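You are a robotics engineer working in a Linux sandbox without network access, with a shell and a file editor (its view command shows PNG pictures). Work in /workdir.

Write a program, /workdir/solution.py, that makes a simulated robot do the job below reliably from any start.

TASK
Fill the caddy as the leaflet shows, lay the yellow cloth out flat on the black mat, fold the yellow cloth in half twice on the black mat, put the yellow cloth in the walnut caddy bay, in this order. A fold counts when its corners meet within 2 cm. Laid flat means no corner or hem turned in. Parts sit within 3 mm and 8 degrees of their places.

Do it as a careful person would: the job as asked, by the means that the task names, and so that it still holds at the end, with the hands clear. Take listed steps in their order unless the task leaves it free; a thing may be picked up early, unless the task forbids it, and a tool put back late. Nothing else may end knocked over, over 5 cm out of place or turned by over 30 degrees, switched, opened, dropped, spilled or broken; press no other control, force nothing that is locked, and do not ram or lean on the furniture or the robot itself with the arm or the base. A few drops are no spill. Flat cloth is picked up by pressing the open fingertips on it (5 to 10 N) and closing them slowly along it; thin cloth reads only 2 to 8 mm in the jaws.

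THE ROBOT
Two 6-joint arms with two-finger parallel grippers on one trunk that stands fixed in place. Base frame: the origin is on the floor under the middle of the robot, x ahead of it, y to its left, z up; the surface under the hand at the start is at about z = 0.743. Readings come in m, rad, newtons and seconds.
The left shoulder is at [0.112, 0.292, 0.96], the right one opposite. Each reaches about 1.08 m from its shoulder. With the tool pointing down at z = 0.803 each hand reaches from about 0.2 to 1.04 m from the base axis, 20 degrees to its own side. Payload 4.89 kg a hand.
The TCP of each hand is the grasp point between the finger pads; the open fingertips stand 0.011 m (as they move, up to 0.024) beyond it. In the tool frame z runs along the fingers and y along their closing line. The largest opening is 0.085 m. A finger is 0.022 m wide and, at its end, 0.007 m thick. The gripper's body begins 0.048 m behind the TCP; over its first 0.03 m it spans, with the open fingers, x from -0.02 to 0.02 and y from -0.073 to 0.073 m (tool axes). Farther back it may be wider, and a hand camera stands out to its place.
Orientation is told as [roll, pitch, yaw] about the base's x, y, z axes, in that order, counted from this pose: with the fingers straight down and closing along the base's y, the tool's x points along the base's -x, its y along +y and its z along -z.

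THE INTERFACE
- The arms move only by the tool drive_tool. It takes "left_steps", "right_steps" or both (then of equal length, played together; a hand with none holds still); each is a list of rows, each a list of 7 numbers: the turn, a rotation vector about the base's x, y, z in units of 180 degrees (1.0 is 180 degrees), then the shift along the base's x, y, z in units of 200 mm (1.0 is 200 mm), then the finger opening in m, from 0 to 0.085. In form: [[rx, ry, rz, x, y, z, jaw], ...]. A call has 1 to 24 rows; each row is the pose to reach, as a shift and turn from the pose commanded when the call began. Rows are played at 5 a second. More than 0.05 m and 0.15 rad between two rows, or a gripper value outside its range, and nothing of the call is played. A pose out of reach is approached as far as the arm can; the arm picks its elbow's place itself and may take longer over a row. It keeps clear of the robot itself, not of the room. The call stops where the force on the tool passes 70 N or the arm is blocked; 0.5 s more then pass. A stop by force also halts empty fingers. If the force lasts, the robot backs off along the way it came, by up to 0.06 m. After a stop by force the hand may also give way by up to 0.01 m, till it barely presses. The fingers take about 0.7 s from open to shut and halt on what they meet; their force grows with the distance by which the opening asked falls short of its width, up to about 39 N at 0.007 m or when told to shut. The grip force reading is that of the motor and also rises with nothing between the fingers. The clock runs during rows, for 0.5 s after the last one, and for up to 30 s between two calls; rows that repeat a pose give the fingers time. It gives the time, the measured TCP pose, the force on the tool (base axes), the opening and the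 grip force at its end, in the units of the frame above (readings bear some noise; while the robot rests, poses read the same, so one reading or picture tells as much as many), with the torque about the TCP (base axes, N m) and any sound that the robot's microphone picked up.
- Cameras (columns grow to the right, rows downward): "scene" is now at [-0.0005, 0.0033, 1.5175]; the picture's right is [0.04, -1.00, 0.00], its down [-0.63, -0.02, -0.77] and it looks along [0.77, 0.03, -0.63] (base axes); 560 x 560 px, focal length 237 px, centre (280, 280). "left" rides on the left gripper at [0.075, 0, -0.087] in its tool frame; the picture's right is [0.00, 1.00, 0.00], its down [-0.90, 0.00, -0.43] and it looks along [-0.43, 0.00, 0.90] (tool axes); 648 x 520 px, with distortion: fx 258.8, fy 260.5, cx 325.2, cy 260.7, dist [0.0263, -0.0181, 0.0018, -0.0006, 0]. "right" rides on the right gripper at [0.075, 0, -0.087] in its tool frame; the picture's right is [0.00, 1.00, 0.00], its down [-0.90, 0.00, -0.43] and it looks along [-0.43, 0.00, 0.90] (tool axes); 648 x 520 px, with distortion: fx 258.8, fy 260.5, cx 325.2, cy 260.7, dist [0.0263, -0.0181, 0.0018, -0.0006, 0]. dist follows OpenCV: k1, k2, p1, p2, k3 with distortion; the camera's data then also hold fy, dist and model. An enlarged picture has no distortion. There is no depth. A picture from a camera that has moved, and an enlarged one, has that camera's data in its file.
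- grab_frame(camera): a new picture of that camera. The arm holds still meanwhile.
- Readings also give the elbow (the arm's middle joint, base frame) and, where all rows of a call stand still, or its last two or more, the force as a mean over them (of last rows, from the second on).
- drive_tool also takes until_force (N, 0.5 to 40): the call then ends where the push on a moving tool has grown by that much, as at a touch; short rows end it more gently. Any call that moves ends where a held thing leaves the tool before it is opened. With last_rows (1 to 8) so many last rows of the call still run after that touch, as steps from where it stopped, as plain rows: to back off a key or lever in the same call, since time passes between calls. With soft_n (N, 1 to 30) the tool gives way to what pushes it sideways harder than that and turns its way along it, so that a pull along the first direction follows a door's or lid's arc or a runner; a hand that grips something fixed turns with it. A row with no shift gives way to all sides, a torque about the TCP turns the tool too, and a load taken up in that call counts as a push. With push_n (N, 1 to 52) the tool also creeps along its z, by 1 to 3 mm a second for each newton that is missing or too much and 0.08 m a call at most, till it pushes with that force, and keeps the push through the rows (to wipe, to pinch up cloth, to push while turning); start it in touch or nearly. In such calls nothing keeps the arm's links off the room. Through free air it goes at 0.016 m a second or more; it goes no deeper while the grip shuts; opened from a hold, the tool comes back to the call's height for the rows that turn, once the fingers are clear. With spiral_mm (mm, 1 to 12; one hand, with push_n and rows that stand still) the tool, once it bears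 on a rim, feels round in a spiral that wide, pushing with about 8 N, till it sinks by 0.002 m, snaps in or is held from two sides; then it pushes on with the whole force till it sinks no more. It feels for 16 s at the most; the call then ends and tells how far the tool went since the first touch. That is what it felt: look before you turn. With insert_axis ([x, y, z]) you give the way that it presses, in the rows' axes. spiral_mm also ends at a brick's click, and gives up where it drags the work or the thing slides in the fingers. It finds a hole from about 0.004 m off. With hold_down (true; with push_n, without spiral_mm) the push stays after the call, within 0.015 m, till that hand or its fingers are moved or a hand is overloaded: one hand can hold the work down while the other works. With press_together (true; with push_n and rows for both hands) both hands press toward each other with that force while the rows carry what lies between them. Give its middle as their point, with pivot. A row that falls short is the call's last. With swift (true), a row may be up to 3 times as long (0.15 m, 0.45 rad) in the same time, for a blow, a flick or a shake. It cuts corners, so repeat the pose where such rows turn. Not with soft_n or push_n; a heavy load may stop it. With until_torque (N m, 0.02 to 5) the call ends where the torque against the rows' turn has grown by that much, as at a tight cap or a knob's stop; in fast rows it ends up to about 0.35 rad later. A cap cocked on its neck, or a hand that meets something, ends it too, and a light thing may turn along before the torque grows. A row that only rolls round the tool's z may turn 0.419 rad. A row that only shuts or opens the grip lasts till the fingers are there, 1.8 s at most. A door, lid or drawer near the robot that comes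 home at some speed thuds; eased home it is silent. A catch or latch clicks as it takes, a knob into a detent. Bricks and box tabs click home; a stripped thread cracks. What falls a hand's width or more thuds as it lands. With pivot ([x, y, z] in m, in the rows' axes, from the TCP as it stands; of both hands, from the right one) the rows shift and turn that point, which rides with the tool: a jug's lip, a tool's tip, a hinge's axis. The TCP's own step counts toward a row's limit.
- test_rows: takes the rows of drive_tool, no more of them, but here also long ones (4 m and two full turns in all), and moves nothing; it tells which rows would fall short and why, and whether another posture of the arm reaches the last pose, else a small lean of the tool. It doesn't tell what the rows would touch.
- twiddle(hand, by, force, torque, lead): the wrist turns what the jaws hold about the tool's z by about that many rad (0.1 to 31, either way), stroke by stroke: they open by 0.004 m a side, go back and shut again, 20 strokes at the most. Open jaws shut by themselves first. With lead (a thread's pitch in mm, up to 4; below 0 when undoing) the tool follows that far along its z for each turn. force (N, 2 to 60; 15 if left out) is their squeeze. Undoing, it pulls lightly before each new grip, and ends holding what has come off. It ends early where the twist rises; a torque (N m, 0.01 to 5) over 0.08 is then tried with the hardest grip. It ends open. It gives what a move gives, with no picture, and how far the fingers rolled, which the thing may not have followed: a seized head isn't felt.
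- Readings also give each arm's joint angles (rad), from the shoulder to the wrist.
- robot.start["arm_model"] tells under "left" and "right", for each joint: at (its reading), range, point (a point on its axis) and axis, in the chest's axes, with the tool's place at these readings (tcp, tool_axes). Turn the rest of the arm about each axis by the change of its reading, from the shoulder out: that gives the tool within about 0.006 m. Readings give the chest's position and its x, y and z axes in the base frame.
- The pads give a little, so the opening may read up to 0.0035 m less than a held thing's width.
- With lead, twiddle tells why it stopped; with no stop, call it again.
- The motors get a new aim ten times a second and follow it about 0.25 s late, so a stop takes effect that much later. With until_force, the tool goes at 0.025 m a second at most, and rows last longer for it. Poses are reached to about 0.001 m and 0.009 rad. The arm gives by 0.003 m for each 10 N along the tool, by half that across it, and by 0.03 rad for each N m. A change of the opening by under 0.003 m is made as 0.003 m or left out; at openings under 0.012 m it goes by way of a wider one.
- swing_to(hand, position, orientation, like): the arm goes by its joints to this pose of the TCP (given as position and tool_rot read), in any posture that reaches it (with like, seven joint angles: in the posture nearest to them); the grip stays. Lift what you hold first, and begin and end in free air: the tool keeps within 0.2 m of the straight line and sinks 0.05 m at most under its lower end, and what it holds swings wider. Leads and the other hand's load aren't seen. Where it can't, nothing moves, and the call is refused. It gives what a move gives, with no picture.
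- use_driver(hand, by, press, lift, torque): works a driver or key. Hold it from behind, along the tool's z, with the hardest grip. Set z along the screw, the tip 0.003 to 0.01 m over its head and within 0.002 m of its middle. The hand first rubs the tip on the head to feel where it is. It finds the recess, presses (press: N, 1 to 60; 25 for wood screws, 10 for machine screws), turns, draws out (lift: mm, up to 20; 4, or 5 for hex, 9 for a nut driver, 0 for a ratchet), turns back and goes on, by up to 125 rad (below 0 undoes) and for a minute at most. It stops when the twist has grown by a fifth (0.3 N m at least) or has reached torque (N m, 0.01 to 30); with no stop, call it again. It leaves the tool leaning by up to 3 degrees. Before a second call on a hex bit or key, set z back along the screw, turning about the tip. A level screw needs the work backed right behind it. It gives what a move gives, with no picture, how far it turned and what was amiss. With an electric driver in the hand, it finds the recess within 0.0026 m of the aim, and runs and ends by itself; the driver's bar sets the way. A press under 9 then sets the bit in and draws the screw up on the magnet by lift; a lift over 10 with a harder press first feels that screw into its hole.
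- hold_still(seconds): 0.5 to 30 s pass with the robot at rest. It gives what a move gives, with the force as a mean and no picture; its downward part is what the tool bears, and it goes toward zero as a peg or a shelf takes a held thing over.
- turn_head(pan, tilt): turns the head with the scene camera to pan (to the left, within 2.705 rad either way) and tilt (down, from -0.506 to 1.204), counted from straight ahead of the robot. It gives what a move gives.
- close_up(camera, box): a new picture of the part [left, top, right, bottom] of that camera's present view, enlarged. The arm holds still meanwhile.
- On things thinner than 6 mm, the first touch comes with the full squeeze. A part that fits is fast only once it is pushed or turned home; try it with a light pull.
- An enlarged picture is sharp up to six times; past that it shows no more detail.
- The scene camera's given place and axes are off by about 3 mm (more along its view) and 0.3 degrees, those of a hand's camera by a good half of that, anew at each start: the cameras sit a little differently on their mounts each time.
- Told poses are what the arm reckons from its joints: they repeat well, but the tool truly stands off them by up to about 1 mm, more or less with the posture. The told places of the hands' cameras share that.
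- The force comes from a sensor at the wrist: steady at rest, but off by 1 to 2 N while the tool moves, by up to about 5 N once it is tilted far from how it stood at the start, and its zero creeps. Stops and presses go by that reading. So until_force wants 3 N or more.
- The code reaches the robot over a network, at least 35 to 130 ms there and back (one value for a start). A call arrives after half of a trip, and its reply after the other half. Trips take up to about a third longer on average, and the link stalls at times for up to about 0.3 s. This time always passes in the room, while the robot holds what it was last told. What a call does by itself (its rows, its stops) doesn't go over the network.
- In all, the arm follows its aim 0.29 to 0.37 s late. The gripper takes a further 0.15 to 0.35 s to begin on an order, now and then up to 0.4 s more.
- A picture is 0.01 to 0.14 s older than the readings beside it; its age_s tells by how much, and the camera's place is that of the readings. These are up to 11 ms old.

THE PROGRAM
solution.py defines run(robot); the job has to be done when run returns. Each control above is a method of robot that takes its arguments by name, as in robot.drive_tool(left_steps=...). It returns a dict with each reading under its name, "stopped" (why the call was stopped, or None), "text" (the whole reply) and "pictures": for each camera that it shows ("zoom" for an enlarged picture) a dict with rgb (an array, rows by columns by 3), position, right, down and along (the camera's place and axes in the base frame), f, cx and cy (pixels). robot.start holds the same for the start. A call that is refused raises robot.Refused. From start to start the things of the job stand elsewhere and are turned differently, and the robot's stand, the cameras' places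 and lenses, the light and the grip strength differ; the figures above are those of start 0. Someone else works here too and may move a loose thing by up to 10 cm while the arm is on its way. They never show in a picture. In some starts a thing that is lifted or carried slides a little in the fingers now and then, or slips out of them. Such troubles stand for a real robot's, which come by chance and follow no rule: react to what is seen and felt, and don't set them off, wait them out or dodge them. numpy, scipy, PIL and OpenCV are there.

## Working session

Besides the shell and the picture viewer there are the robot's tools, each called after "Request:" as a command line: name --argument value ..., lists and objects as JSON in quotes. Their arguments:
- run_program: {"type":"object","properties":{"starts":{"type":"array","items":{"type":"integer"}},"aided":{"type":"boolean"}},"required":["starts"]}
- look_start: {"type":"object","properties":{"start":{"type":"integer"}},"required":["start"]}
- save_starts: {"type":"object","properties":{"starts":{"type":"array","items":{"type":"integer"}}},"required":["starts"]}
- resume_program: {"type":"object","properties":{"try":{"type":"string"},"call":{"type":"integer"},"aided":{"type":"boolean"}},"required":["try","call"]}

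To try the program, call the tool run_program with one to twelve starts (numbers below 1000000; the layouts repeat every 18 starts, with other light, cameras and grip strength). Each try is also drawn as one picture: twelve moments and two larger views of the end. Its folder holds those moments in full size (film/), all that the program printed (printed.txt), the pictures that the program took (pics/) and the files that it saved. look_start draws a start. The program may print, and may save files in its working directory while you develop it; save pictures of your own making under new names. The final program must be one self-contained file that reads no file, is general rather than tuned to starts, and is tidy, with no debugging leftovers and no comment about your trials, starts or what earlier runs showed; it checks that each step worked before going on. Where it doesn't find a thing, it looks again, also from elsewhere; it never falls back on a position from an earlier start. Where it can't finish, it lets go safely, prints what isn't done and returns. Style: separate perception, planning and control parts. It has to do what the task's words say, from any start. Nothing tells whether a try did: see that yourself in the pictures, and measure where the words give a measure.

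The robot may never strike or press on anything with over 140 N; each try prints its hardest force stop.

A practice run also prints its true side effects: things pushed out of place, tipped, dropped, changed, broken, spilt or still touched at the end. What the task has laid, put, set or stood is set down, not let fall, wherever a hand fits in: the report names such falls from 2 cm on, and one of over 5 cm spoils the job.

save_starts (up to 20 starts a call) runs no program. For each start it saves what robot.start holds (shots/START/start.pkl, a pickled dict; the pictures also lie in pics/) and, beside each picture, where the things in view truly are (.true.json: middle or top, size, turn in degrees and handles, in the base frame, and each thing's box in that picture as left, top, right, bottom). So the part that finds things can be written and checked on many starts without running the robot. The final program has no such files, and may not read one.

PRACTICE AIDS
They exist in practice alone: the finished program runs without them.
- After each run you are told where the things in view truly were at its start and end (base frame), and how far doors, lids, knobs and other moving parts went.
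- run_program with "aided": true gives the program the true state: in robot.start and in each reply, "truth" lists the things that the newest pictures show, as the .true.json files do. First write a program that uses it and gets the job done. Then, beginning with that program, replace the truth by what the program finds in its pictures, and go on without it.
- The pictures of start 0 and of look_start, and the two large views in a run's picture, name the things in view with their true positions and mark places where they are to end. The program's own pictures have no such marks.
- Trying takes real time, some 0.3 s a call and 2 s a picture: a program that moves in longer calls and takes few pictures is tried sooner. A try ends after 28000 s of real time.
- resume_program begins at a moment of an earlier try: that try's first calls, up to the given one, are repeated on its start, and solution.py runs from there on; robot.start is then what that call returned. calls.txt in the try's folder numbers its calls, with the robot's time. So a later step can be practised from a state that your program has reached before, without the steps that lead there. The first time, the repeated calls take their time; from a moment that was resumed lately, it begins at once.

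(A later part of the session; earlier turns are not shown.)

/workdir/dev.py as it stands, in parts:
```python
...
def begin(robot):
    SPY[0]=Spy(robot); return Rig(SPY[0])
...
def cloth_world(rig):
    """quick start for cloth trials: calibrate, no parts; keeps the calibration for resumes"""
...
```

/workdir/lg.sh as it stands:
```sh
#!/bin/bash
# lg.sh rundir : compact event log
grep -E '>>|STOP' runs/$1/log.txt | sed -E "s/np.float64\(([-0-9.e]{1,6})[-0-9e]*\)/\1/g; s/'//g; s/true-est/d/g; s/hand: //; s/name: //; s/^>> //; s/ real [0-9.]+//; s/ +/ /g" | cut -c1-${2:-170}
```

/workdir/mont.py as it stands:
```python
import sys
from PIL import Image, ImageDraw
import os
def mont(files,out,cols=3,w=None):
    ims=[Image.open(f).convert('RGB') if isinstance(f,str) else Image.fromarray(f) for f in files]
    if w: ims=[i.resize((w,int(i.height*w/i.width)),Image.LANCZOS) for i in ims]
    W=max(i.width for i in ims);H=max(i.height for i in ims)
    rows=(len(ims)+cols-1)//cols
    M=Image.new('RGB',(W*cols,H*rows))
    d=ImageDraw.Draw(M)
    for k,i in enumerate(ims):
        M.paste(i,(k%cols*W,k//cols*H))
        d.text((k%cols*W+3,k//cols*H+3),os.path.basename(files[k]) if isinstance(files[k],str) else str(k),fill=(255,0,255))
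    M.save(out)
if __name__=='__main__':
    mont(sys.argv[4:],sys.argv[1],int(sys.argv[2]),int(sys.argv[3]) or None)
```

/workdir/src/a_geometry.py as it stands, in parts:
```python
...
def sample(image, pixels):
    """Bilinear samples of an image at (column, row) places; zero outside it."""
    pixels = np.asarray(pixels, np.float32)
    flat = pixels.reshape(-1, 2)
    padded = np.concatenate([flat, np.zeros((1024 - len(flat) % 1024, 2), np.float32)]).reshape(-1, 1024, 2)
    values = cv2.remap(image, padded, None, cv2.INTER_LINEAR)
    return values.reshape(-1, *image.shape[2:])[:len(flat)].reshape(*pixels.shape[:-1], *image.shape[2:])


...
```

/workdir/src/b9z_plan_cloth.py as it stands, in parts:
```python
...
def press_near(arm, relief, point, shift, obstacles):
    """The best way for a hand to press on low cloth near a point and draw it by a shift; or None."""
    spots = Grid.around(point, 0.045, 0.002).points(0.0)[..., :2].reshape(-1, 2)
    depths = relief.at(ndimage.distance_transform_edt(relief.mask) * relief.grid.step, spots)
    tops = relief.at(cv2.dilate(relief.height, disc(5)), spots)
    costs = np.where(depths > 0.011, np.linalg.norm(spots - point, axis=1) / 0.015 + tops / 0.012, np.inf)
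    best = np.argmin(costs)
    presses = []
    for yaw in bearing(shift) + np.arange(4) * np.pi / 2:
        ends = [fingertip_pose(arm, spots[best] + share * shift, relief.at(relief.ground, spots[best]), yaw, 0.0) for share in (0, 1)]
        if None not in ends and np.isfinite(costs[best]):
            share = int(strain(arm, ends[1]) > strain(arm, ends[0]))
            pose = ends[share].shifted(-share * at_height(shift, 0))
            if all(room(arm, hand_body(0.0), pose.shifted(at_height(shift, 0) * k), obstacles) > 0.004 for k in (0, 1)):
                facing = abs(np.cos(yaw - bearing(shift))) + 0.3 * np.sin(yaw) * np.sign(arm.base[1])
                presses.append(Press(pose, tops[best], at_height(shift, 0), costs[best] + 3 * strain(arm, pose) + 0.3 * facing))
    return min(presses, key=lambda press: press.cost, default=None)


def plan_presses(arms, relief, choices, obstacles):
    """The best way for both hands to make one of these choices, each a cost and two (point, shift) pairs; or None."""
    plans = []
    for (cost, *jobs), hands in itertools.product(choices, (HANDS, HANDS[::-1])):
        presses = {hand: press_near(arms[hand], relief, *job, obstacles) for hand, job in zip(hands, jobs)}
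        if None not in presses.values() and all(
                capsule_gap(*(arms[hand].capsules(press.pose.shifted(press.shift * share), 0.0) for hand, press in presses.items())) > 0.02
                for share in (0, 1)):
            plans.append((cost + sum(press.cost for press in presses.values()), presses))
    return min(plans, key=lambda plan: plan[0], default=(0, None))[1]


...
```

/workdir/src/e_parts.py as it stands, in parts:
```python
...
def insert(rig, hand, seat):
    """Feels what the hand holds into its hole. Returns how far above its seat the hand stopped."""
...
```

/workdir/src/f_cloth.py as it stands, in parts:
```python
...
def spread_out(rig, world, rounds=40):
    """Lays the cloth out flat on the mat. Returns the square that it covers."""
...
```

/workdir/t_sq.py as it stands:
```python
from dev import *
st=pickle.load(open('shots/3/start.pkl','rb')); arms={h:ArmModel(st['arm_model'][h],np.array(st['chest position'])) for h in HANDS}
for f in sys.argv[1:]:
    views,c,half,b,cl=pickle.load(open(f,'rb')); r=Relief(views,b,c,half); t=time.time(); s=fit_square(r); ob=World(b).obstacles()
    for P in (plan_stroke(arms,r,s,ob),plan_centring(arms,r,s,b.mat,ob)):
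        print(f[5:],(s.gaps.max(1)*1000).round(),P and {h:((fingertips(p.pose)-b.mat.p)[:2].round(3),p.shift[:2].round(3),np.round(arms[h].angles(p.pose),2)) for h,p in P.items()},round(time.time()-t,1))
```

```bash
cd /workdir; sed -i 's/\.reshape(\*pixels.shape\[:-1\], \*image.shape\[2:\])/.reshape(pixels.shape[:-1] + image.shape[2:])/' src/a_geometry.py; sed -i 's/if None not in ends and/if all(ends) and/; s/if None not in presses.values() and all(/if all(presses.values()) and all(/' src/b9z_plan_cloth.py
python t_sq.py runs/023*/n000*.pkl runs/049*/n001*.pkl runs/050*/n000*.pkl runs/019_start3/n003*.pkl 2>&1 | sed 's/array//g' | cut -c1-260
```

```text
023_start3/n000_a.pkl [30.  5.  4. 30.] {'right': (([-0.119, -0.1  ]), ([-0.012, -0.044]), ([-0.27,  0.  ,  0.  ])), 'left': (([0.019, 0.139]), ([0.   , 0.001]), ([-0.5,  0. ,  0. ]))} 0.5
023_start3/n000_a.pkl [30.  5.  4. 30.] {'left': (([-0.12,  0.14]), ([-0.015, -0.003]), ([-1.35,  0.  ,  0.  ])), 'right': (([-0.119, -0.1  ]), ([-0.015, -0.003]), ([1.79, 0.  , 0.  ]))} 0.5
049_start3/n001_b.pkl [60.  3. 62. 65.] {'left': (([-0.069,  0.129]), ([-0.076,  0.017]), ([-1.79,  0.  ,  0.  ])), 'right': (([-0.088, -0.126]), ([-0.074, -0.013]), ([1.74, 0.  , 0.  ]))} 0.3
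049_start3/n001_b.pkl [60.  3. 62. 65.] {'right': (([0.14 , 0.128]), ([0.003, 0.005]), ([0.99, 0.06, 0.08])), 'left': (([-0.069,  0.129]), ([0.003, 0.005]), ([-0.58,  0.  ,  0.  ]))} 0.3
050_start3/n000_b.pkl [18.  4. 39. 41.] {'left': (([-0.105,  0.133]), ([-0.051,  0.008]), ([-1.73,  0.  ,  0.  ])), 'right': (([ 0.126, -0.011]), ([ 0.001, -0.001]), ([1.02, 0.  , 0.  ]))} 0.4
050_start3/n000_b.pkl [18.  4. 39. 41.] {'right': (([ 0.118, -0.15 ]), ([0.013, 0.005]), ([1.98, 0.  , 0.  ])), 'left': (([0.126, 0.129]), ([0.013, 0.005]), ([-1.17,  0.  ,  0.  ]))} 0.4
019_start3/n003_relief.pkl [45. 45. 40. 24.] {'right': (([ 0.105, -0.101]), ([ 0.036, -0.043]), ([0.7, 0. , 0. ])), 'left': (([0.081, 0.127]), ([0.056, 0.005]), ([-1.48,  0.  ,  0.  ]))} 0.3
019_start3/n003_relief.pkl [45. 45. 40. 24.] None 0.3
```

```bash
cd /workdir; cat > solution.py <<'E'
import sys; sys.path.insert(0,'/workdir')
from dev import *
def run(robot):
    g=begin(robot); w=cloth_world(g)
    try: spread_out(g,w,14); print('FLAT')
    except Unfinished as e: print(e)
E
```

```text
(no output)
```

Request:
run_program --starts '[0,2,4,8,9,13,17,10]' --aided true

```text
start 0: the program ran to its end; ended at 346 s after 150 calls; force stops 0; side effects: none; picture: runs/051_start0/film.png
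truly, at the start (base frame, m): table oil bottle middle [0.774, 0.377, 0.784], turned -178.0 degrees; wood soap bottle middle [0.806, 0.225, 0.78], turned -103.0 degrees; touch up pen middle [0.813, 0.435, 0.792], turned -90.0 degrees; cork block middle [0.894, 0.285, 0.763], turned 140.0 degrees; wax tin middle [0.736, 0.256, 0.758], turned 47.0 degrees; wax applicator middle [0.879, 0.463, 0.765], turned 92.0 degrees; filler stick middle [0.839, 0.501, 0.766], turned -176.0 degrees; filler stick middle [0.669, 0.337, 0.766], turned -126.0 degrees; filler stick middle [0.958, 0.379, 0.766], turned -73.0 degrees; yellow cloth middle [0.576, 0.372, 0.762], its own corners [[0.529, 0.411, 0.741], [0.563, 0.317, 0.741], [0.535, 0.358, 0.789], [0.609, 0.491, 0.741]], 20% lying open; black mat top [0.662, 0.015, 0.743], turned -90.0 degrees; walnut caddy bay top [0.601, -0.305, 0.746], turned -90.0 degrees; pen holder middle [0.747, 0.435, 0.752], turned -90.0 degrees; walnut caddy middle [0.657, -0.305, 0.757], turned -90.0 degrees
truly, at the end (base frame, m): table oil bottle middle [0.774, 0.377, 0.784], turned -178.0 degrees; wood soap bottle middle [0.806, 0.225, 0.78], turned -103.0 degrees; touch up pen middle [0.813, 0.435, 0.792], turned -90.0 degrees; cork block middle [0.894, 0.285, 0.763], turned 140.0 degrees; wax tin middle [0.736, 0.256, 0.758], turned 47.0 degrees; wax applicator middle [0.879, 0.463, 0.765], turned 92.0 degrees; filler stick middle [0.839, 0.501, 0.766], turned -176.0 degrees; filler stick middle [0.669, 0.337, 0.766], turned -126.0 degrees; filler stick middle [0.958, 0.379, 0.766], turned -73.0 degrees; yellow cloth middle [0.671, 0.02, 0.744], its own corners [[0.528, -0.134, 0.744], [0.824, -0.122, 0.744], [0.811, 0.171, 0.75],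 [0.517, 0.162, 0.744]], 100% lying open; black mat top [0.662, 0.015, 0.743], turned -90.0 degrees; walnut caddy bay top [0.601, -0.305, 0.746], turned -90.0 degrees; leaflet middle [1.008, -0.028, 0.873], turned -91.0 degrees; walnut caddy middle [0.657, -0.305, 0.757], turned -90.0 degrees
FLAT

start 2: the program ran to its end; ended at 494 s after 204 calls; force stops 0; side effects: none; picture: runs/051_start2/film.png
truly, at the start (base frame, m): table oil bottle middle [0.676, 0.273, 0.784], turned 155.0 degrees; wood soap bottle middle [0.822, 0.381, 0.78], turned -14.0 degrees; touch up pen middle [0.861, 0.437, 0.792], turned -92.0 degrees; cork block middle [0.758, 0.248, 0.763], turned -162.0 degrees; wax tin middle [0.691, 0.51, 0.758], turned -178.0 degrees; wax applicator middle [0.926, 0.227, 0.765], turned 72.0 degrees; filler stick middle [0.941, 0.3, 0.766], turned -3.0 degrees; filler stick middle [0.666, 0.214, 0.766], turned 40.0 degrees; filler stick middle [0.682, 0.325, 0.766], turned 131.0 degrees; yellow cloth middle [0.586, 0.376, 0.764], its own corners [[0.539, 0.382, 0.741], [0.599, 0.285, 0.741], [0.562, 0.324, 0.795], [0.564, 0.504, 0.741]], 22% lying open; black mat top [0.712, 0.015, 0.743], turned -90.0 degrees; walnut caddy bay top [0.651, -0.305, 0.746], turned -90.0 degrees; walnut caddy middle [0.707, -0.305, 0.757], turned -90.0 degrees; pen holder middle [0.795, 0.44, 0.752], turned -92.0 degrees
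truly, at the end (base frame, m): table oil bottle middle [0.679, 0.275, 0.784], turned 154.0 degrees; wood soap bottle middle [0.822, 0.381, 0.78], turned -14.0 degrees; touch up pen middle [0.861, 0.437, 0.792], turned -92.0 degrees; cork block middle [0.758, 0.248, 0.763], turned -162.0 degrees; wax tin middle [0.691, 0.51, 0.758], turned -178.0 degrees; wax applicator middle [0.926, 0.227, 0.765], turned 72.0 degrees; filler stick middle [0.941, 0.3, 0.766], turned -3.0 degrees; filler stick middle [0.683, 0.185, 0.749], turned 32.0 degrees; filler stick middle [0.682, 0.325, 0.766], turned 131.0 degrees; yellow cloth middle [0.692, -0.008, 0.744], its own corners [[0.804, 0.163, 0.744], [0.868, -0.124, 0.744], [0.58, -0.178, 0.75], [0.518, 0.109, 0.742]], 99% lying open; black mat top [0.712, 0.015, 0.743], turned -90.0 degrees; walnut caddy bay top [0.651, -0.305, 0.746], turned -90.0 degrees; leaflet middle [1.053, -0.066, 0.873], turned -88.0 degrees; walnut caddy middle [0.707, -0.305, 0.757], turned -90.0 degrees
the cloth could not be laid flat

start 4: the program ran to its end; ended at 386 s after 170 calls; force stops 0; side effects: none; picture: runs/051_start4/film.png
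truly, at the start (base frame, m): table oil bottle middle [0.905, 0.586, 0.784], turned 82.0 degrees; wood soap bottle middle [0.968, 0.548, 0.78], turned -161.0 degrees; touch up pen middle [0.899, 0.453, 0.792], turned -95.0 degrees; cork block middle [0.78, 0.546, 0.763], turned -55.0 degrees; wax tin middle [0.874, 0.313, 0.758], turned -114.0 degrees; wax applicator middle [1.094, 0.406, 0.765], turned 1.0 degrees; filler stick middle [0.773, 0.304, 0.766], turned 63.0 degrees; filler stick middle [0.783, 0.27, 0.766], turned 39.0 degrees; filler stick middle [0.959, 0.348, 0.766], turned 80.0 degrees; yellow cloth middle [0.699, 0.384, 0.762], its own corners [[0.639, 0.388, 0.741], [0.692, 0.307, 0.74], [0.654, 0.358, 0.781], [0.712, 0.508, 0.741]], 22% lying open; black mat top [0.762, 0.065, 0.743], turned -90.0 degrees; walnut caddy bay top [0.701, -0.255, 0.746], turned -90.0 degrees; walnut caddy middle [0.757, -0.255, 0.757], turned -90.0 degrees; pen holder middle [0.834, 0.459, 0.752], turned -95.0 degrees
truly, at the end (base frame, m): table oil bottle middle [0.905, 0.586, 0.784], turned 82.0 degrees; wood soap bottle middle [0.968, 0.548, 0.78], turned -161.0 degrees; touch up pen middle [0.899, 0.453, 0.792], turned -95.0 degrees; cork block middle [0.78, 0.546, 0.763], turned -55.0 degrees; wax tin middle [0.874, 0.313, 0.758], turned -114.0 degrees; wax applicator middle [1.094, 0.406, 0.765], turned 1.0 degrees; filler stick middle [0.758, 0.279, 0.746], turned -31.0 degrees; filler stick middle [0.801, 0.245, 0.749], turned 43.0 degrees; filler stick middle [0.959, 0.348, 0.766], turned 80.0 degrees; yellow cloth middle [0.78, 0.063, 0.744], its own corners [[0.927, -0.084, 0.747], [0.633, -0.087, 0.744], [0.634, 0.208, 0.744], [0.93, 0.213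, 0.744]], 100% lying open; black mat top [0.762, 0.065, 0.743], turned -90.0 degrees; walnut caddy bay top [0.701, -0.255, 0.746], turned -90.0 degrees
FLAT

start 8: the program ran to its end; ended at 481 s after 198 calls; force stops 1, the hardest at 70 N; side effects: none; picture: runs/051_start8/film.png
truly, at the start (base frame, m): table oil bottle middle [0.582, 0.193, 0.784], turned -130.0 degrees; wood soap bottle middle [0.822, 0.211, 0.78], turned -160.0 degrees; touch up pen middle [0.672, 0.354, 0.792], turned -78.0 degrees; cork block middle [0.798, 0.331, 0.763], turned -123.0 degrees; wax tin middle [0.746, 0.197, 0.758], turned -132.0 degrees; wax applicator middle [0.789, 0.426, 0.765], turned -138.0 degrees; filler stick middle [0.712, 0.256, 0.766], turned -99.0 degrees; filler stick middle [0.671, 0.19, 0.766], turned 4.0 degrees; filler stick middle [0.579, 0.269, 0.766], turned 42.0 degrees; yellow cloth middle [0.397, 0.36, 0.76], its own corners [[0.347, 0.349, 0.741], [0.418, 0.287, 0.741], [0.34, 0.303, 0.752], [0.419, 0.488, 0.741]], 24% lying open; black mat top [0.512, -0.035, 0.743], turned -90.0 degrees; walnut caddy bay top [0.451, -0.355, 0.746], turned -90.0 degrees; pen holder middle [0.607, 0.341, 0.752], turned -78.0 degrees; leaflet middle [0.828, -0.119, 0.873], turned -97.0 degrees; walnut caddy middle [0.507, -0.355, 0.757], turned -90.0 degrees
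truly, at the end (base frame, m): table oil bottle middle [0.582, 0.193, 0.784], turned -130.0 degrees; wood soap bottle middle [0.822, 0.211, 0.78], turned -160.0 degrees; touch up pen middle [0.672, 0.354, 0.792], turned -78.0 degrees; cork block middle [0.798, 0.331, 0.763], turned -123.0 degrees; wax tin middle [0.746, 0.197, 0.758], turned -132.0 degrees; wax applicator middle [0.789, 0.426, 0.765], turned -138.0 degrees; filler stick middle [0.712, 0.256, 0.766], turned -99.0 degrees; filler stick middle [0.671, 0.19, 0.766], turned 4.0 degrees; filler stick middle [0.579, 0.269, 0.766], turned 42.0 degrees; yellow cloth middle [0.548, -0.055, 0.747], its own corners [[0.442, 0.088, 0.745], [0.435, -0.176, 0.744], [0.679, -0.201, 0.744], [0.665, 0.075, 0.75]], 75% lying open; black mat top [0.512, -0.035, 0.743], turned -90.0 degrees; walnut caddy bay top [0.451, -0.355, 0.746], turned -90.0 degrees; walnut caddy middle [0.507, -0.355, 0.757], turned -90.0 degrees; pen holder middle [0.607, 0.341, 0.752], turned -78.0 degrees; leaflet middle [0.828, -0.119, 0.873], turned -97.0 degrees
the cloth could not be laid flat

start 9: the program ran to its end; ended at 497 s after 197 calls; force stops 0; side effects: none; picture: runs/051_start9/film.png
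truly, at the start (base frame, m): table oil bottle middle [0.969, 0.293, 0.784], turned 84.0 degrees; wood soap bottle middle [0.787, 0.509, 0.78], turned 154.0 degrees; touch up pen middle [1.017, 0.445, 0.792], turned -85.0 degrees; cork block middle [1.065, 0.285, 0.763], turned 70.0 degrees; wax tin middle [0.834, 0.245, 0.758], turned -10.0 degrees; wax applicator middle [0.86, 0.351, 0.765], turned 169.0 degrees; filler stick middle [0.902, 0.287, 0.766], turned -119.0 degrees; filler stick middle [0.772, 0.278, 0.766], turned -164.0 degrees; yellow cloth middle [0.683, 0.343, 0.76], its own corners [[0.629, 0.346, 0.741], [0.673, 0.242, 0.741], [0.626, 0.295, 0.759], [0.711, 0.46, 0.741]], 22% lying open; black mat top [0.812, 0.015, 0.743], turned -90.0 degrees; walnut caddy bay top [0.751, -0.305, 0.746], turned -90.0 degrees; pen holder middle [0.951, 0.439, 0.752], turned -85.0 degrees
truly, at the end (base frame, m): table oil bottle middle [0.969, 0.293, 0.784], turned 84.0 degrees; wood soap bottle middle [0.787, 0.509, 0.78], turned 154.0 degrees; touch up pen middle [1.017, 0.445, 0.792], turned -85.0 degrees; cork block middle [1.065, 0.285, 0.763], turned 70.0 degrees; wax tin middle [0.834, 0.245, 0.758], turned -10.0 degrees; wax applicator middle [0.86, 0.351, 0.765], turned 169.0 degrees; filler stick middle [0.916, 0.251, 0.766], turned -59.0 degrees; filler stick middle [0.902, 0.287, 0.766], turned -119.0 degrees; filler stick middle [0.772, 0.278, 0.766], turned -164.0 degrees; yellow cloth middle [0.82, 0.023, 0.747], its own corners [[0.67, -0.11, 0.748], [0.964, -0.115, 0.756], [0.968, 0.137, 0.744], [0.68, 0.123, 0.744]], 84% lying open; black mat top [0.812, 0.015, 0.743], turned -90.0 degrees; leaflet middle [1.159, 0.005, 0.873], turned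 -97.0 degrees; pen holder middle [0.951, 0.439, 0.752], turned -85.0 degrees; walnut caddy middle [0.807, -0.305, 0.757], turned -90.0 degrees
the cloth could not be laid flat

start 13: the program ran to its end; ended at 449 s after 181 calls; force stops 0; side effects: none; picture: runs/051_start13/film.png
truly, at the start (base frame, m): table oil bottle middle [0.806, 0.398, 0.784], turned 175.0 degrees; wood soap bottle middle [0.733, 0.57, 0.78], turned -69.0 degrees; touch up pen middle [0.813, 0.485, 0.792], turned -90.0 degrees; cork block middle [0.884, 0.395, 0.763], turned 134.0 degrees; wax tin middle [0.637, 0.567, 0.758], turned 62.0 degrees; wax applicator middle [0.817, 0.301, 0.765], turned -113.0 degrees; filler stick middle [0.645, 0.339, 0.766], turned -9.0 degrees; filler stick middle [0.615, 0.393, 0.766], turned 82.0 degrees; filler stick middle [0.858, 0.456, 0.766], turned -36.0 degrees; yellow cloth middle [0.528, 0.392, 0.763], its own corners [[0.489, 0.405, 0.742], [0.516, 0.274, 0.741], [0.461, 0.384, 0.749], [0.609, 0.49, 0.741]], 21% lying open; black mat top [0.662, 0.065, 0.743], turned -90.0 degrees; walnut caddy bay top [0.601, -0.255, 0.746], turned -90.0 degrees; walnut caddy middle [0.657, -0.255, 0.757], turned -90.0 degrees; pen holder middle [0.747, 0.485, 0.752], turned -90.0 degrees
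truly, at the end (base frame, m): table oil bottle middle [0.806, 0.398, 0.784], turned 175.0 degrees; wood soap bottle middle [0.733, 0.57, 0.78], turned -69.0 degrees; touch up pen middle [0.813, 0.485, 0.792], turned -90.0 degrees; cork block middle [0.884, 0.395, 0.763], turned 134.0 degrees; wax tin middle [0.637, 0.567, 0.758], turned 62.0 degrees; wax applicator middle [0.817, 0.301, 0.765], turned -113.0 degrees; filler stick middle [0.645, 0.339, 0.766], turned -9.0 degrees; filler stick middle [0.615, 0.393, 0.766], turned 82.0 degrees; filler stick middle [0.858, 0.456, 0.766], turned -36.0 degrees; yellow cloth middle [0.581, 0.099, 0.744], its own corners [[0.431, -0.047, 0.734], [0.725, -0.048, 0.744], [0.733, 0.243, 0.744], [0.438, 0.246, 0.739]], 99% lying open; black mat top [0.662, 0.065, 0.743], turned -90.0 degrees; walnut caddy bay top [0.601, -0.255, 0.746], turned -90.0 degrees; leaflet middle [0.985, -0.019, 0.873], turned -102.0 degrees; walnut caddy middle [0.657, -0.255, 0.757], turned -90.0 degrees; pen holder middle [0.747, 0.485, 0.752], turned -90.0 degrees
the cloth could not be laid flat

start 17: the program ran to its end; ended at 545 s after 220 calls; force stops 0; side effects: none; picture: runs/051_start17/film.png
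truly, at the start (base frame, m): table oil bottle middle [0.605, 0.205, 0.784], turned -38.0 degrees; wood soap bottle middle [0.772, 0.394, 0.78], turned 43.0 degrees; touch up pen middle [0.651, 0.402, 0.792], turned -89.0 degrees; cork block middle [0.62, 0.289, 0.763], turned -120.0 degrees; wax tin middle [0.851, 0.322, 0.758], turned 60.0 degrees; wax applicator middle [0.722, 0.228, 0.765], turned -35.0 degrees; filler stick middle [0.666, 0.322, 0.766], turned 165.0 degrees; filler stick middle [0.758, 0.331, 0.766], turned 180.0 degrees; filler stick middle [0.455, 0.19, 0.766], turned -102.0 degrees; yellow cloth middle [0.385, 0.294, 0.763], its own corners [[0.335, 0.298, 0.741], [0.379, 0.196, 0.741], [0.327, 0.242, 0.749], [0.446, 0.359, 0.741]], 21% lying open; black mat top [0.512, -0.035, 0.743], turned -90.0 degrees; walnut caddy bay top [0.451, -0.355, 0.746], turned -90.0 degrees; pen holder middle [0.585, 0.4, 0.752], turned -89.0 degrees; leaflet middle [0.834, -0.127, 0.873], turned -97.0 degrees; walnut caddy middle [0.507, -0.355, 0.757], turned -90.0 degrees
truly, at the end (base frame, m): table oil bottle middle [0.605, 0.205, 0.784], turned -38.0 degrees; wood soap bottle middle [0.772, 0.394, 0.78], turned 43.0 degrees; touch up pen middle [0.651, 0.402, 0.792], turned -89.0 degrees; cork block middle [0.62, 0.289, 0.763], turned -120.0 degrees; wax tin middle [0.851, 0.322, 0.758], turned 60.0 degrees; wax applicator middle [0.722, 0.228, 0.765], turned -35.0 degrees; filler stick middle [0.666, 0.322, 0.766], turned 165.0 degrees; filler stick middle [0.758, 0.331, 0.766], turned 180.0 degrees; filler stick middle [0.455, 0.19, 0.766], turned -102.0 degrees; yellow cloth middle [0.545, -0.073, 0.748], its own corners [[0.681, -0.214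, 0.744], [0.679, 0.058, 0.744], [0.446, 0.068, 0.744], [0.426, -0.157, 0.744]], 74% lying open; black mat top [0.512, -0.035, 0.743], turned -90.0 degrees; walnut caddy bay top [0.451, -0.355, 0.746], turned -90.0 degrees; walnut caddy middle [0.507, -0.355, 0.757], turned -90.0 degrees; leaflet middle [0.834, -0.127, 0.873], turned -97.0 degrees; pen holder middle [0.585, 0.4, 0.752], turned -89.0 degrees
the cloth could not be laid flat

start 10: the program ran to its end; ended at 514 s after 210 calls; force stops 0; side effects: ck cloth is still touched; picture: runs/051_start10/film.png
truly, at the start (base frame, m): table oil bottle middle [0.912, 0.28, 0.784], turned 135.0 degrees; wood soap bottle middle [0.763, 0.271, 0.78], turned 10.0 degrees; touch up pen middle [0.955, 0.461, 0.792], turned -86.0 degrees; cork block middle [1.027, 0.347, 0.763], turned -23.0 degrees; wax tin middle [0.856, 0.537, 0.758], turned -50.0 degrees; wax applicator middle [0.977, 0.277, 0.765], turned 71.0 degrees; filler stick middle [0.917, 0.395, 0.766], turned 99.0 degrees; filler stick middle [0.835, 0.266, 0.766], turned -53.0 degrees; filler stick middle [0.974, 0.343, 0.766], turned -14.0 degrees; yellow cloth middle [0.684, 0.351, 0.761], its own corners [[0.639, 0.356, 0.741], [0.679, 0.261, 0.741], [0.624, 0.318, 0.77], [0.728, 0.459, 0.741]], 22% lying open; black mat top [0.812, 0.015, 0.743], turned -90.0 degrees; walnut caddy bay top [0.751, -0.305, 0.746], turned -90.0 degrees
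truly, at the end (base frame, m): table oil bottle middle [0.912, 0.28, 0.784], turned 135.0 degrees; wood soap bottle middle [0.763, 0.271, 0.78], turned 10.0 degrees; touch up pen middle [0.955, 0.461, 0.792], turned -86.0 degrees; cork block middle [1.027, 0.347, 0.763], turned -23.0 degrees; wax tin middle [0.856, 0.537, 0.758], turned -50.0 degrees; wax applicator middle [0.977, 0.277, 0.765], turned 71.0 degrees; filler stick middle [0.917, 0.395, 0.766], turned 99.0 degrees; filler stick middle [0.835, 0.266, 0.766], turned -53.0 degrees; filler stick middle [0.974, 0.343, 0.766], turned -14.0 degrees; yellow cloth middle [0.755, 0.127, 0.768], its own corners [[0.792, 0.063, 0.743], [0.864, 0.02, 0.755], [0.72, 0.09, 0.744], [0.692, 0.181, 0.761]], 30% lying open; black mat top [0.812, 0.015, 0.743], turned -90.0 degrees; walnut caddy bay top [0.751, -0.305, 0.746], turned -90.0 degrees; pen holder middle [0.889, 0.457, 0.752], turned -86.0 degrees
the cloth could not be laid flat
```

```bash
cd /workdir; for d in $(ls -v runs | grep ^051); do echo $d; ./lg.sh $d 130 | grep -v "^pinch\|^calib\|^bench\|^stretched" | sed 's/ \[[0-9., ]*\] {/ {/; s/gaps: //' | tr '\n' ';' ; echo; done
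```

```text
051_start0
0 kite 0.17 {cost: None} @ 27;1 kite 0.25 {cost: None} @ 37;2 pair 0.28 {cost: 8.1} @ 50;#56 drive_tool t=124.5 {until_force: 3.5} | left n=19 [0.6618, 0.161, 1.0483] [0.002, 0.0, -1.8] w=0.0019 g=38.2 F=[0.2, -2.6, 0.8;#58 drive_tool t=128.0 {until_force: 3.5} | left n=14 [0.6627, 0.1567, 1.0515] [-0.005, 0.0, -1.489] w=0.0019 g=39.3 F=[0.2, -2.4,;3 pair 0.42 {cost: 5.6} @ 67;#73 drive_tool t=164.6 {until_force: 3.5} | left n=17 [0.6633, 0.1517, 1.0483] [0.004, 0.002, -1.407] w=0.0019 g=38.9 F=[0.2, -1.2;#75 drive_tool t=166.9 {until_force: 3.5} | left n=16 [0.6631, 0.152, 1.0515] [0.003, 0.0, -1.527] w=0.0019 g=38.8 F=[-0.1, -1.6, ;4 hem 0.77 {[65, 27, 50, 65], cost: 4.3, way: 1} @ 84;5 stroke 0.87 {[53, 57, 57, 6]} @ 99;6 stroke 0.93 {[42, 42, 4, 5]} @ 108;7 hem 0.91 {[39, 41, 11, 4], cost: 2.0, way: -1} @ 117;8 stroke 0.79 {[62, 3, 63, 66]} @ 132;9 stroke 1.02 {[2, 2, 4, 10]} @ 141;10 flat 1.03 {[3, 2, 3, 3]} @ 150;
051_start2
0 kite 0.19 {cost: None} @ 27;1 kite 0.32 {cost: None} @ 37;2 pair 0.43 {cost: 8.0} @ 50;#56 drive_tool t=121.3 {until_force: 3.5} | left n=10 [0.7123, 0.2046, 1.0516] [-0.002, 0.0, -0.71] w=0.0019 g=20.6 F=[0.8, -2.3, ;#58 drive_tool t=124.1 {until_force: 3.5} | left n=6 [0.7127, 0.2263, 1.0523] [-0.002, 0.004, -0.44] w=0.0019 g=20.8 F=[0.2, -4.7,;3 pair 0.47 {cost: 7.6} @ 66;#72 drive_tool t=160.4 {until_force: 3.5} | left n=21 [0.7106, 0.1317, 1.0479] [-0.005, 0.007, -0.197] w=0.0019 g=21.1 F=[0.6, -2.;#74 drive_tool t=163.6 {until_force: 3.5} | left n=20 [0.7121, 0.1343, 1.0513] [-0.005, 0.0, -0.22] w=0.0019 g=21.2 F=[0.2, -3.2, ;4 hem 0.71 {[74, 74, 57, 26], cost: 10.6, way: -1} @ 83;5 hem 0.64 {[53, 92, 92, 44], cost: 10.2, way: 1} @ 98;6 kite 0.65 {cost: None} @ 113;7 pair 0.31 {cost: 8.1} @ 124;#130 drive_tool t=309.7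 {until_force: 3.5} | left n=16 [0.7127, 0.1672, 1.0517] [0.002, -0.005, -1.367] w=0.0019 g=19.4 F=[-0.1, -;#132 drive_tool t=312.8 {until_force: 3.5} | left n=13 [0.712, 0.1659, 1.0521] [-0.007, 0.002, -0.841] w=0.0019 g=19.5 F=[-0.3, -3;8 pair 0.46 {cost: 7.3} @ 140;9 pair 0.45 {cost: 6.3} @ 150;#156 drive_tool t=375.1 {until_force: 3.5} | left n=24 [0.7115, 0.1281, 1.0496] [0.0, 0.002, -1.143] w=0.0025 g=20.7 F=[0.5, -2.9,;#158 drive_tool t=378.3 {until_force: 3.5} | left n=21 [0.7123, 0.1293, 1.0515] [0.002, -0.002, -1.78] w=0.0025 g=21.2 F=[0.1, -2.;10 hem 0.72 {[58, 12, 88, 88], cost: 13.6, way: -1} @ 167;11 stroke 0.66 {[88, 7, 108, 108]} @ 182;12 stroke 0.87 {[10, 8, 57, 57]} @ 191;13 stroke 1.01 {[7, 7, 3, 3]} @ 200;
051_start4
0 kite 0.19 {cost: None} @ 27;1 kite 0.33 {cost: None} @ 39;2 pair 0.28 {cost: 6.1} @ 52;#58 drive_tool t=124.4 {until_force: 3.5} | left n=14 [0.7613, 0.2536, 1.0476] [0.005, 0.004, -0.569] w=0.002 g=27.6 F=[0.3, -1.6,;#60 drive_tool t=127.2 {until_force: 3.5} | left n=6 [0.7621, 0.2746, 1.0531] [-0.002, -0.002, -0.457] w=0.002 g=27.5 F=[0.2, -3.3;3 pair 0.28 {cost: 6.9} @ 68;#74 drive_tool t=161.9 {until_force: 3.5} | left n=21 [0.762, 0.1886, 1.0523] [-0.005, 0.002, -1.904] w=0.002 g=38.0 F=[0.4, -1.2,;#76 drive_tool t=165.4 {until_force: 3.5} | left n=19 [0.7616, 0.1941, 1.0518] [0.004, 0.002, -1.351] w=0.002 g=37.7 F=[0.2, -1.6,;4 stroke 0.81 {[60, 17, 21, 60]} @ 85;5 stroke 0.95 {[8, 26, 21, 2]} @ 94;6 hem 0.95 {[18, 18, 16, 11], cost: 5.7, way: -1} @ 103;7 stroke 0.8 {[59, 3, 66, 66]} @ 119;8 stroke 1.02 {[6, 3, 2, 6]} @ 128;9 hem 0.96 {[18, 16, 8, 8], cost: 4.0, way: -1} @ 137;10 stroke 0.82 {[52, 4, 47, 57]} @ 152;11 stroke 1.01 {[3, 8, 4, 4]} @ 161;12 flat 1.02 {[2, 2, 4, 3]} @ 170;
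051_start8
0 kite 0.22 {cost: None} @ 27;1 kite 0.2 {cost: None} @ 38;2 kite 0.33 {cost: None} @ 51;3 pair 0.34 {cost: 7.1} @ 64;#70 drive_tool t=160.0 {until_force: 3.5} | left n=14 [0.5118, 0.1393, 1.0519] [0.0, 0.0, -0.766] w=0.0019 g=29.5 F=[0.1, -3.3, 0.;#72 drive_tool t=163.1 {until_force: 3.5} | left n=9 [0.5111, 0.1432, 1.0517] [-0.004, 0.0, -0.485] w=0.0019 g=28.9 F=[-0.2, -3.9,;4 pair 0.29 {cost: 4.5} @ 80;#86 drive_tool t=195.8 {until_force: 3.5} | left n=20 [0.5119, 0.0937, 1.052] [0.011, -0.003, -0.862] w=0.0019 g=29.2 F=[0.2, -0.7;#88 drive_tool t=199.6 {until_force: 3.5} | left n=18 [0.512, 0.0998, 1.0512] [-0.005, 0.002, -1.632] w=0.0019 g=28.7 F=[0.1, -1.6;5 hem 0.83 {[32, 26, 54, 54], cost: 5.7, way: -1} @ 97;6 stroke 0.79 {[46, 13, 74, 74]} @ 112;7 stroke 0.86 {[11, 11, 60, 60]} @ 121;8 hem 0.86 {[12, 12, 60, 60], cost: 2.8, way: 1} @ 130;9 stroke 0.83 {[52, 60, 37, 14]} @ 145;#148 drive_tool t=353.6 {push_n: 7} | left n=15 [0.6184, 0.1031, 0.7672] [-0.004, 0.0, -1.47] w=0.0 g=21.0 F=[-0.3, -0.3, 2.3] | r;10 hem 0.84 {[48, 56, 24, 14], cost: 3.2, way: -1} @ 154;11 stroke 0.76 {[54, 16, 71, 71]} @ 169;12 stroke 0.95 {[12, 12, 9, 24]} @ 178;13 hem 0.94 {[18, 18, 13, 22], cost: 7.2, way: -1} @ 187;
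051_start9
0 kite 0.14 {cost: None} @ 27;1 kite 0.15 {cost: None} @ 38;2 kite 0.37 {cost: None} @ 51;3 pair 0.4 {cost: 12.4} @ 64;#70 drive_tool t=165.0 {until_force: 3.5} | left n=22 [0.8121, 0.1408, 1.0519] [0.002, 0.005, -0.646] w=0.002 g=16.4 F=[0.3, -2.5,;#72 drive_tool t=168.5 {until_force: 3.5} | left n=19 [0.8119, 0.1401, 1.0529] [-0.004, -0.003, -0.04] w=0.002 g=17.3 F=[-0.4, -4.;4 kite 0.46 {cost: None} @ 81;#86 drive_tool t=210.7 {} | right n=2 [0.8711, -0.0122, 0.7933] [-0.002, 0.003, 1.501] w=0.0 g=20.3 F=[0.3, -0.2, -0.5] STOP stopp;5 kite 0.46 {cost: None} @ 93;6 pair 0.3 {cost: 7.6} @ 105;#111 drive_tool t=275.1 {until_force: 3.5} | left n=18 [0.8112, 0.1564, 1.0516] [-0.002, 0.0, -0.609] w=0.002 g=25.0 F=[-0.5, -2.3;#113 drive_tool t=278.3 {until_force: 3.5} | left n=16 [0.8114, 0.1532, 1.0524] [-0.004, 0.002, 0.125] w=0.002 g=24.4 F=[-0.6, -4.;7 pair 0.47 {cost: 8.2} @ 122;#128 drive_tool t=319.3 {until_force: 3.5} | left n=18 [0.8113, 0.1515, 1.0514] [0.005, -0.01, -1.473] w=0.002 g=24.6 F=[0.0, -2.8;#130 drive_tool t=321.8 {until_force: 3.5} | left n=17 [0.8117, 0.1514, 1.052] [-0.002, 0.002, -1.498] w=0.002 g=24.8 F=[-0.4, -2.;8 stroke 0.76 {[60, 71, 63, 11]} @ 139;9 stroke 0.87 {[8, 65, 65, 8]} @ 148;10 hem 0.83 {[8, 54, 38, 24], cost: 7.5, way: -1} @ 157;11 stroke 0.72 {[49, 31, 74, 74]} @ 173;12 stroke 0.96 {[19, 16, 16, 1]} @ 182;13 hem 0.94 {[28, 28, 7, 9], cost: 4.1, way: -1} @ 191;#195 drive_tool t=493.3 {} | left n=2 [0.952, 0.1072, 0.7959] [0.002, 0.152, 3.126] w=0.0 g=15.3 F=[-0.4, -0.3, -0.7] | right n=2 ;
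051_start10
0 kite 0.19 {cost: None} @ 27;1 kite 0.28 {cost: None} @ 37;2 pair 0.28 {cost: 9.7} @ 50;#56 drive_tool t=115.3 {until_force: 3.5} | left n=15 [0.8095, 0.17, 1.0485] [-0.005, 0.0, -0.58] w=0.0021 g=25.9 F=[0.3, -2.8, -0;#58 drive_tool t=118.7 {until_force: 3.5} | left n=13 [0.8095, 0.1722, 1.0516] [-0.004, -0.002, 0.148] w=0.0016 g=24.3 F=[0.4, -2.;3 pair 0.51 {cost: 4.4} @ 66;#72 drive_tool t=153.2 {until_force: 3.5} | left n=23 [0.8094, 0.1341, 1.0512] [0.0, 0.003, -1.583] w=0.0021 g=27.4 F=[0.2, -1.8, ;#74 drive_tool t=155.9 {until_force: 3.5} | left n=20 [0.8101, 0.1357, 1.0523] [0.0, -0.005, -1.572] w=0.0021 g=26.7 F=[0.3, -1.6,;4 hem 0.62 {[63, 48, 87, 87], cost: 18.7, way: -1} @ 83;#86 drive_tool t=185.5 {push_n: 7} | left n=13 [0.762, 0.1104, 0.7684] [-0.012, 0.004, -1.569] w=0.0172 g=0.7 F=[0.5, -0.3, 0.9] |;5 kite 0.54 {cost: None} @ 95;6 pair 0.29 {cost: 11.7} @ 105;#111 drive_tool t=251.7 {until_force: 3.5} | left n=19 [0.81, 0.1464, 1.0519] [-0.005, 0.005, 1.047] w=0.0021 g=24.8 F=[1.1, -2.5,;#113 drive_tool t=254.7 {until_force: 3.5} | left n=18 [0.8094, 0.144, 1.0512] [0.005, -0.007, 1.644] w=0.0021 g=24.8 F=[0.2, -1.4;7 kite 0.31 {cost: None} @ 123;8 kite 0.13 {cost: None} @ 134;9 kite 0.22 {cost: None} @ 147;10 kite 0.29 {cost: None} @ 160;11 kite 0.16 {cost: None} @ 174;12 pair 0.19 {cost: 8.9} @ 187;#193 drive_tool t=467.1 {until_force: 3.5} | left n=18 [0.8093, 0.163, 1.0483] [-0.002, -0.002, -1.456] w=0.0021 g=26.7 F=[0.5, -1;#195 drive_tool t=470.3 {until_force: 3.5} | left n=14 [0.8097, 0.161, 1.0513] [-0.004, 0.004, -1.618] w=0.0021 g=27.5 F=[0.3, 0.2;13 kite 0.35 {cost: None} @ 204;
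051_start13
0 kite 0.16 {cost: None} @ 27;1 kite 0.15 {cost: None} @ 38;2 kite 0.22 {cost: None} @ 51;3 pair 0.47 {cost: 7.3} @ 64;#70 drive_tool t=171.7 {until_force: 3.5} | left n=10 [0.6624, 0.2508, 1.0495] [0.002, 0.009, -0.969] w=0.0019 g=20.7 F=[0.6, -3.1;#72 drive_tool t=174.9 {until_force: 3.5} | left n=7 [0.6618, 0.2702, 1.0504] [-0.002, 0.0, -1.173] w=0.0019 g=21.2 F=[0.2, -2.9, ;4 pair 0.59 {cost: 3.6} @ 80;#86 drive_tool t=214.4 {until_force: 3.5} | left n=20 [0.6617, 0.1885, 1.0525] [0.002, -0.002, -0.506] w=0.0019 g=21.0 F=[0.2, -1.;#88 drive_tool t=217.4 {until_force: 3.5} | left n=19 [0.6612, 0.1902, 1.0516] [0.002, 0.0, -0.019] w=0.0019 g=20.9 F=[0.2, -2.5, ;5 stroke 0.8 {[53, 8, 60, 60]} @ 97;6 stroke 1.01 {[2, 6, 6, 5]} @ 106;7 hem 1.03 {[4, 6, 3, 4], cost: 2.6, way: 1} @ 115;8 stroke 0.82 {[62, 6, 53, 62]} @ 130;9 stroke 0.97 {[24, 24, 3, 10]} @ 139;10 stroke 1.01 {[6, 6, 11, 7]} @ 148;11 hem 1.01 {[7, 8, 3, 9], cost: 3.4, way: -1} @ 157;#161 drive_tool t=400.2 {} | left n=2 [0.7177, 0.1787, 0.7938] [0.002, 0.001, -3.11] w=0.0019 g=13.4 F=[0.0, 0.1, 0.0] | right n=2;12 stroke 0.91 {[5, 42, 42, 28]} @ 168;13 stroke 1.01 {[4, 11, 3, 12]} @ 177;
051_start17
0 kite 0.15 {cost: None} @ 27;1 kite 0.24 {cost: None} @ 38;2 pair 0.36 {cost: 9.2} @ 51;#57 drive_tool t=124.4 {until_force: 3.5} | left n=20 [0.511, 0.0958, 1.0492] [-0.002, -0.002, -0.475] w=0.0019 g=31.8 F=[0.0, -1.;#59 drive_tool t=127.2 {until_force: 3.5} | left n=18 [0.5106, 0.0922, 1.051] [-0.002, 0.002, 0.028] w=0.0019 g=32.5 F=[-0.3, -3.2;3 hem 0.62 {[89, 87, 56, 89], cost: 8.4, way: 1} @ 68;4 hem 0.72 {[65, 53, 33, 65], cost: 13.1, way: -1} @ 83;5 hem 0.64 {[124, 124, 64, 40], cost: 12.3, way: -1} @ 98;6 hem 0.67 {[65, 40, 53, 65], cost: 18.5, way: -1} @ 114;7 hem 0.59 {[72, 26, 124, 124],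 cost: 20.1, way: -1} @ 129;8 pair 0.52 {cost: 9.0} @ 144;#150 drive_tool t=362.0 {until_force: 3.5} | left n=24 [0.5105, 0.0746, 1.0481] [-0.003, 0.002, -1.707] w=0.0019 g=36.0 F=[0.2, -1;#152 drive_tool t=364.3 {until_force: 3.5} | left n=22 [0.5118, 0.0742, 1.051] [-0.003, -0.002, -1.613] w=0.0019 g=34.9 F=[0.1, -2;9 hem 0.66 {[52, 52, 80, 80], cost: 11.1, way: -1} @ 161;10 stroke 0.72 {[67, 20, 82, 82]} @ 176;11 stroke 0.87 {[9, 8, 66, 66]} @ 185;12 hem 0.81 {[16, 28, 52, 52], cost: 7.3, way: 1} @ 194;13 hem 0.65 {[67, 99, 99, 53], cost: 9.8, way: -1} @ 210;
```

```bash
cd /workdir; sed -i "s/grep -E '>>|STOP' runs\/\$1\/log.txt |/grep -E '>>|STOP' runs\/\$1\/log.txt | grep -v \"until_force\" | sed -E 's,drive_tool t.*STOP,STOP,; s,; the commanded.*,,' |/" lg.sh
python mont.py pics/m.png 7 200 $(ls runs/051_start0/v*.png | tail -7) $(ls runs/051_start4/v*.png | sed -n '5,11p') $(ls runs/051_start13/v*.png | tail -7) $(ls runs/051_start8/v*.png | sed -n '6,12p') $(ls runs/051_start9/v*.png | tail -7); for s in 8 9 10 13; do ./lg.sh 051_start$s 200 | grep STOP; done
```

```text
#86 drive_tool t=210.7 {} | right n=2 [0.8711, -0.0122, 0.7933] [-0.002, 0.003, 1.501] w=0.0 g=20.3 F=[0.3, -0.2, -0.5] STOP stopped in row 2 (right hand): the held thing left the tool
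```

View /workdir/pics/m.png

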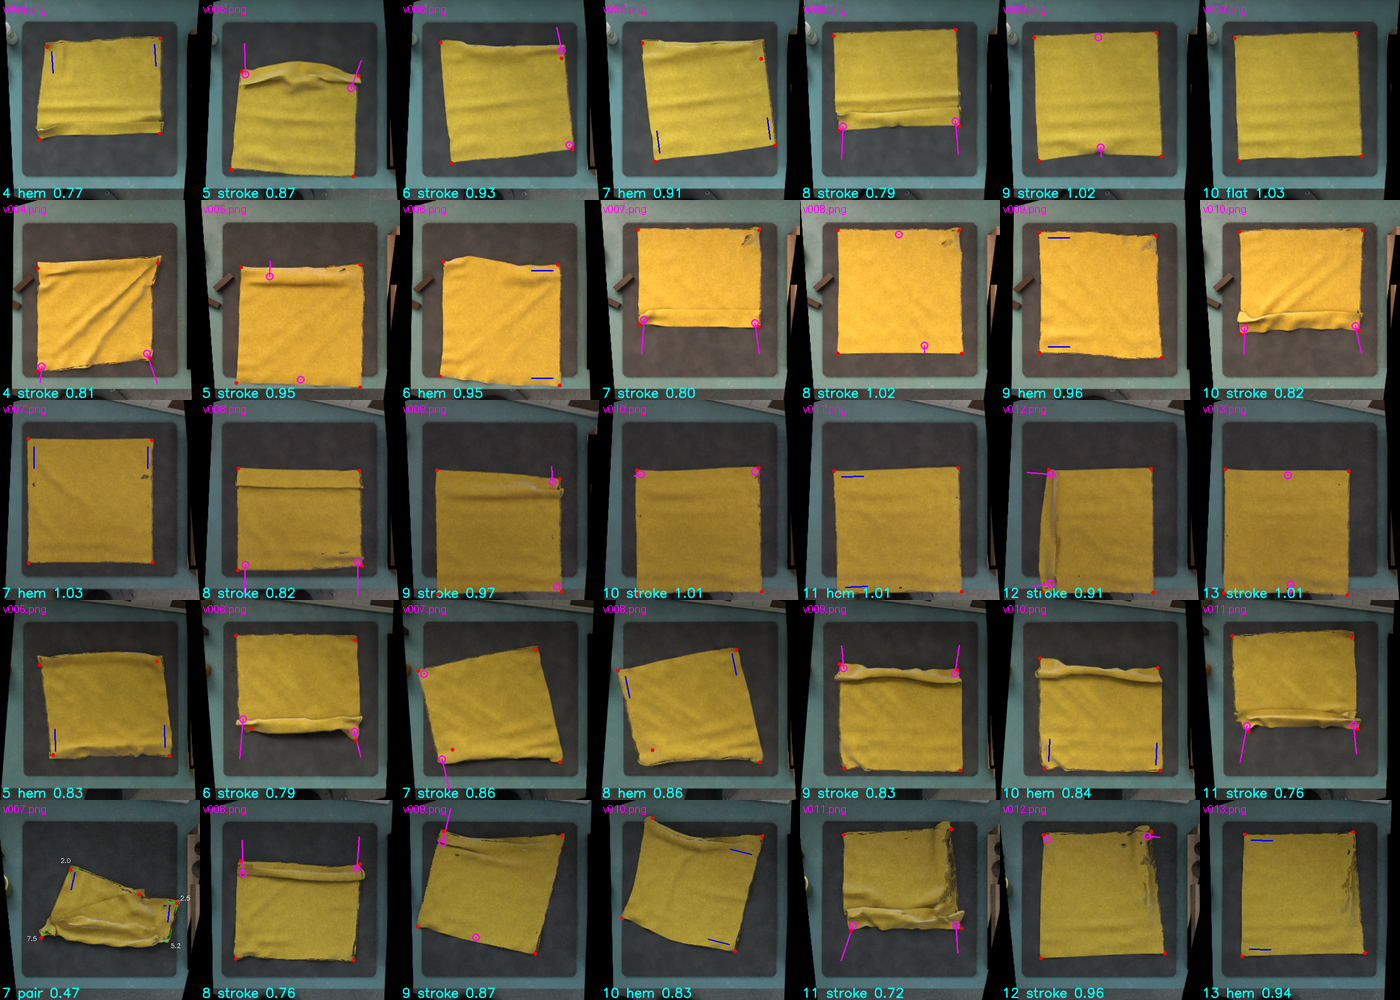

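```bash
cd /workdir; python mont.py pics/m.png 7 200 $(ls runs/051_start17/v*.png | sed -n '3,9p') $(ls runs/051_start2/v*.png | sed -n '4,10p') $(ls runs/051_start10/v*.png | sed -n '3,9p') $(ls runs/051_start9/v*.png | sed -n '1,7p'); grep -h "STOP" runs/051_start{8,9,10,13}/log.txt | grep -v until_force | sed -E 's/drive_tool (real [0-9.]+ )?t.*STOP//; s/; the commanded.*//' | cut -c1-150; grep -h "^#148 " runs/051_start8/log.txt | cut -c150-420
```

```text
#148  stopped in row 12 (right hand): the force on the tool passed its limit at 70 N (the readin EXTRA {'stops so far': '1, the hardest at 70 N', 'sto
#86  stopped in row 2 (right hand): the held thing left the tool
#195  stopped in row 2 (left hand): the held thing left the tool
#86  stopped in row 9 (left hand): the held thing left the tool
#161  stopped in row 2 (right hand): the held thing left the tool
5 [0.6125, -0.1746, 0.7674] [0.005, 0.002, 1.417] w=0.0 g=23.4 F=[-2.7, -1.0, 2.2] STOP stopped in row 12 (right hand): the force on the tool passed its limit at 70 N (the readin EXTRA {'stops so far': '1, the hardest at 70 N', 'stopped in row 12 (right hand)': 'the forc
```

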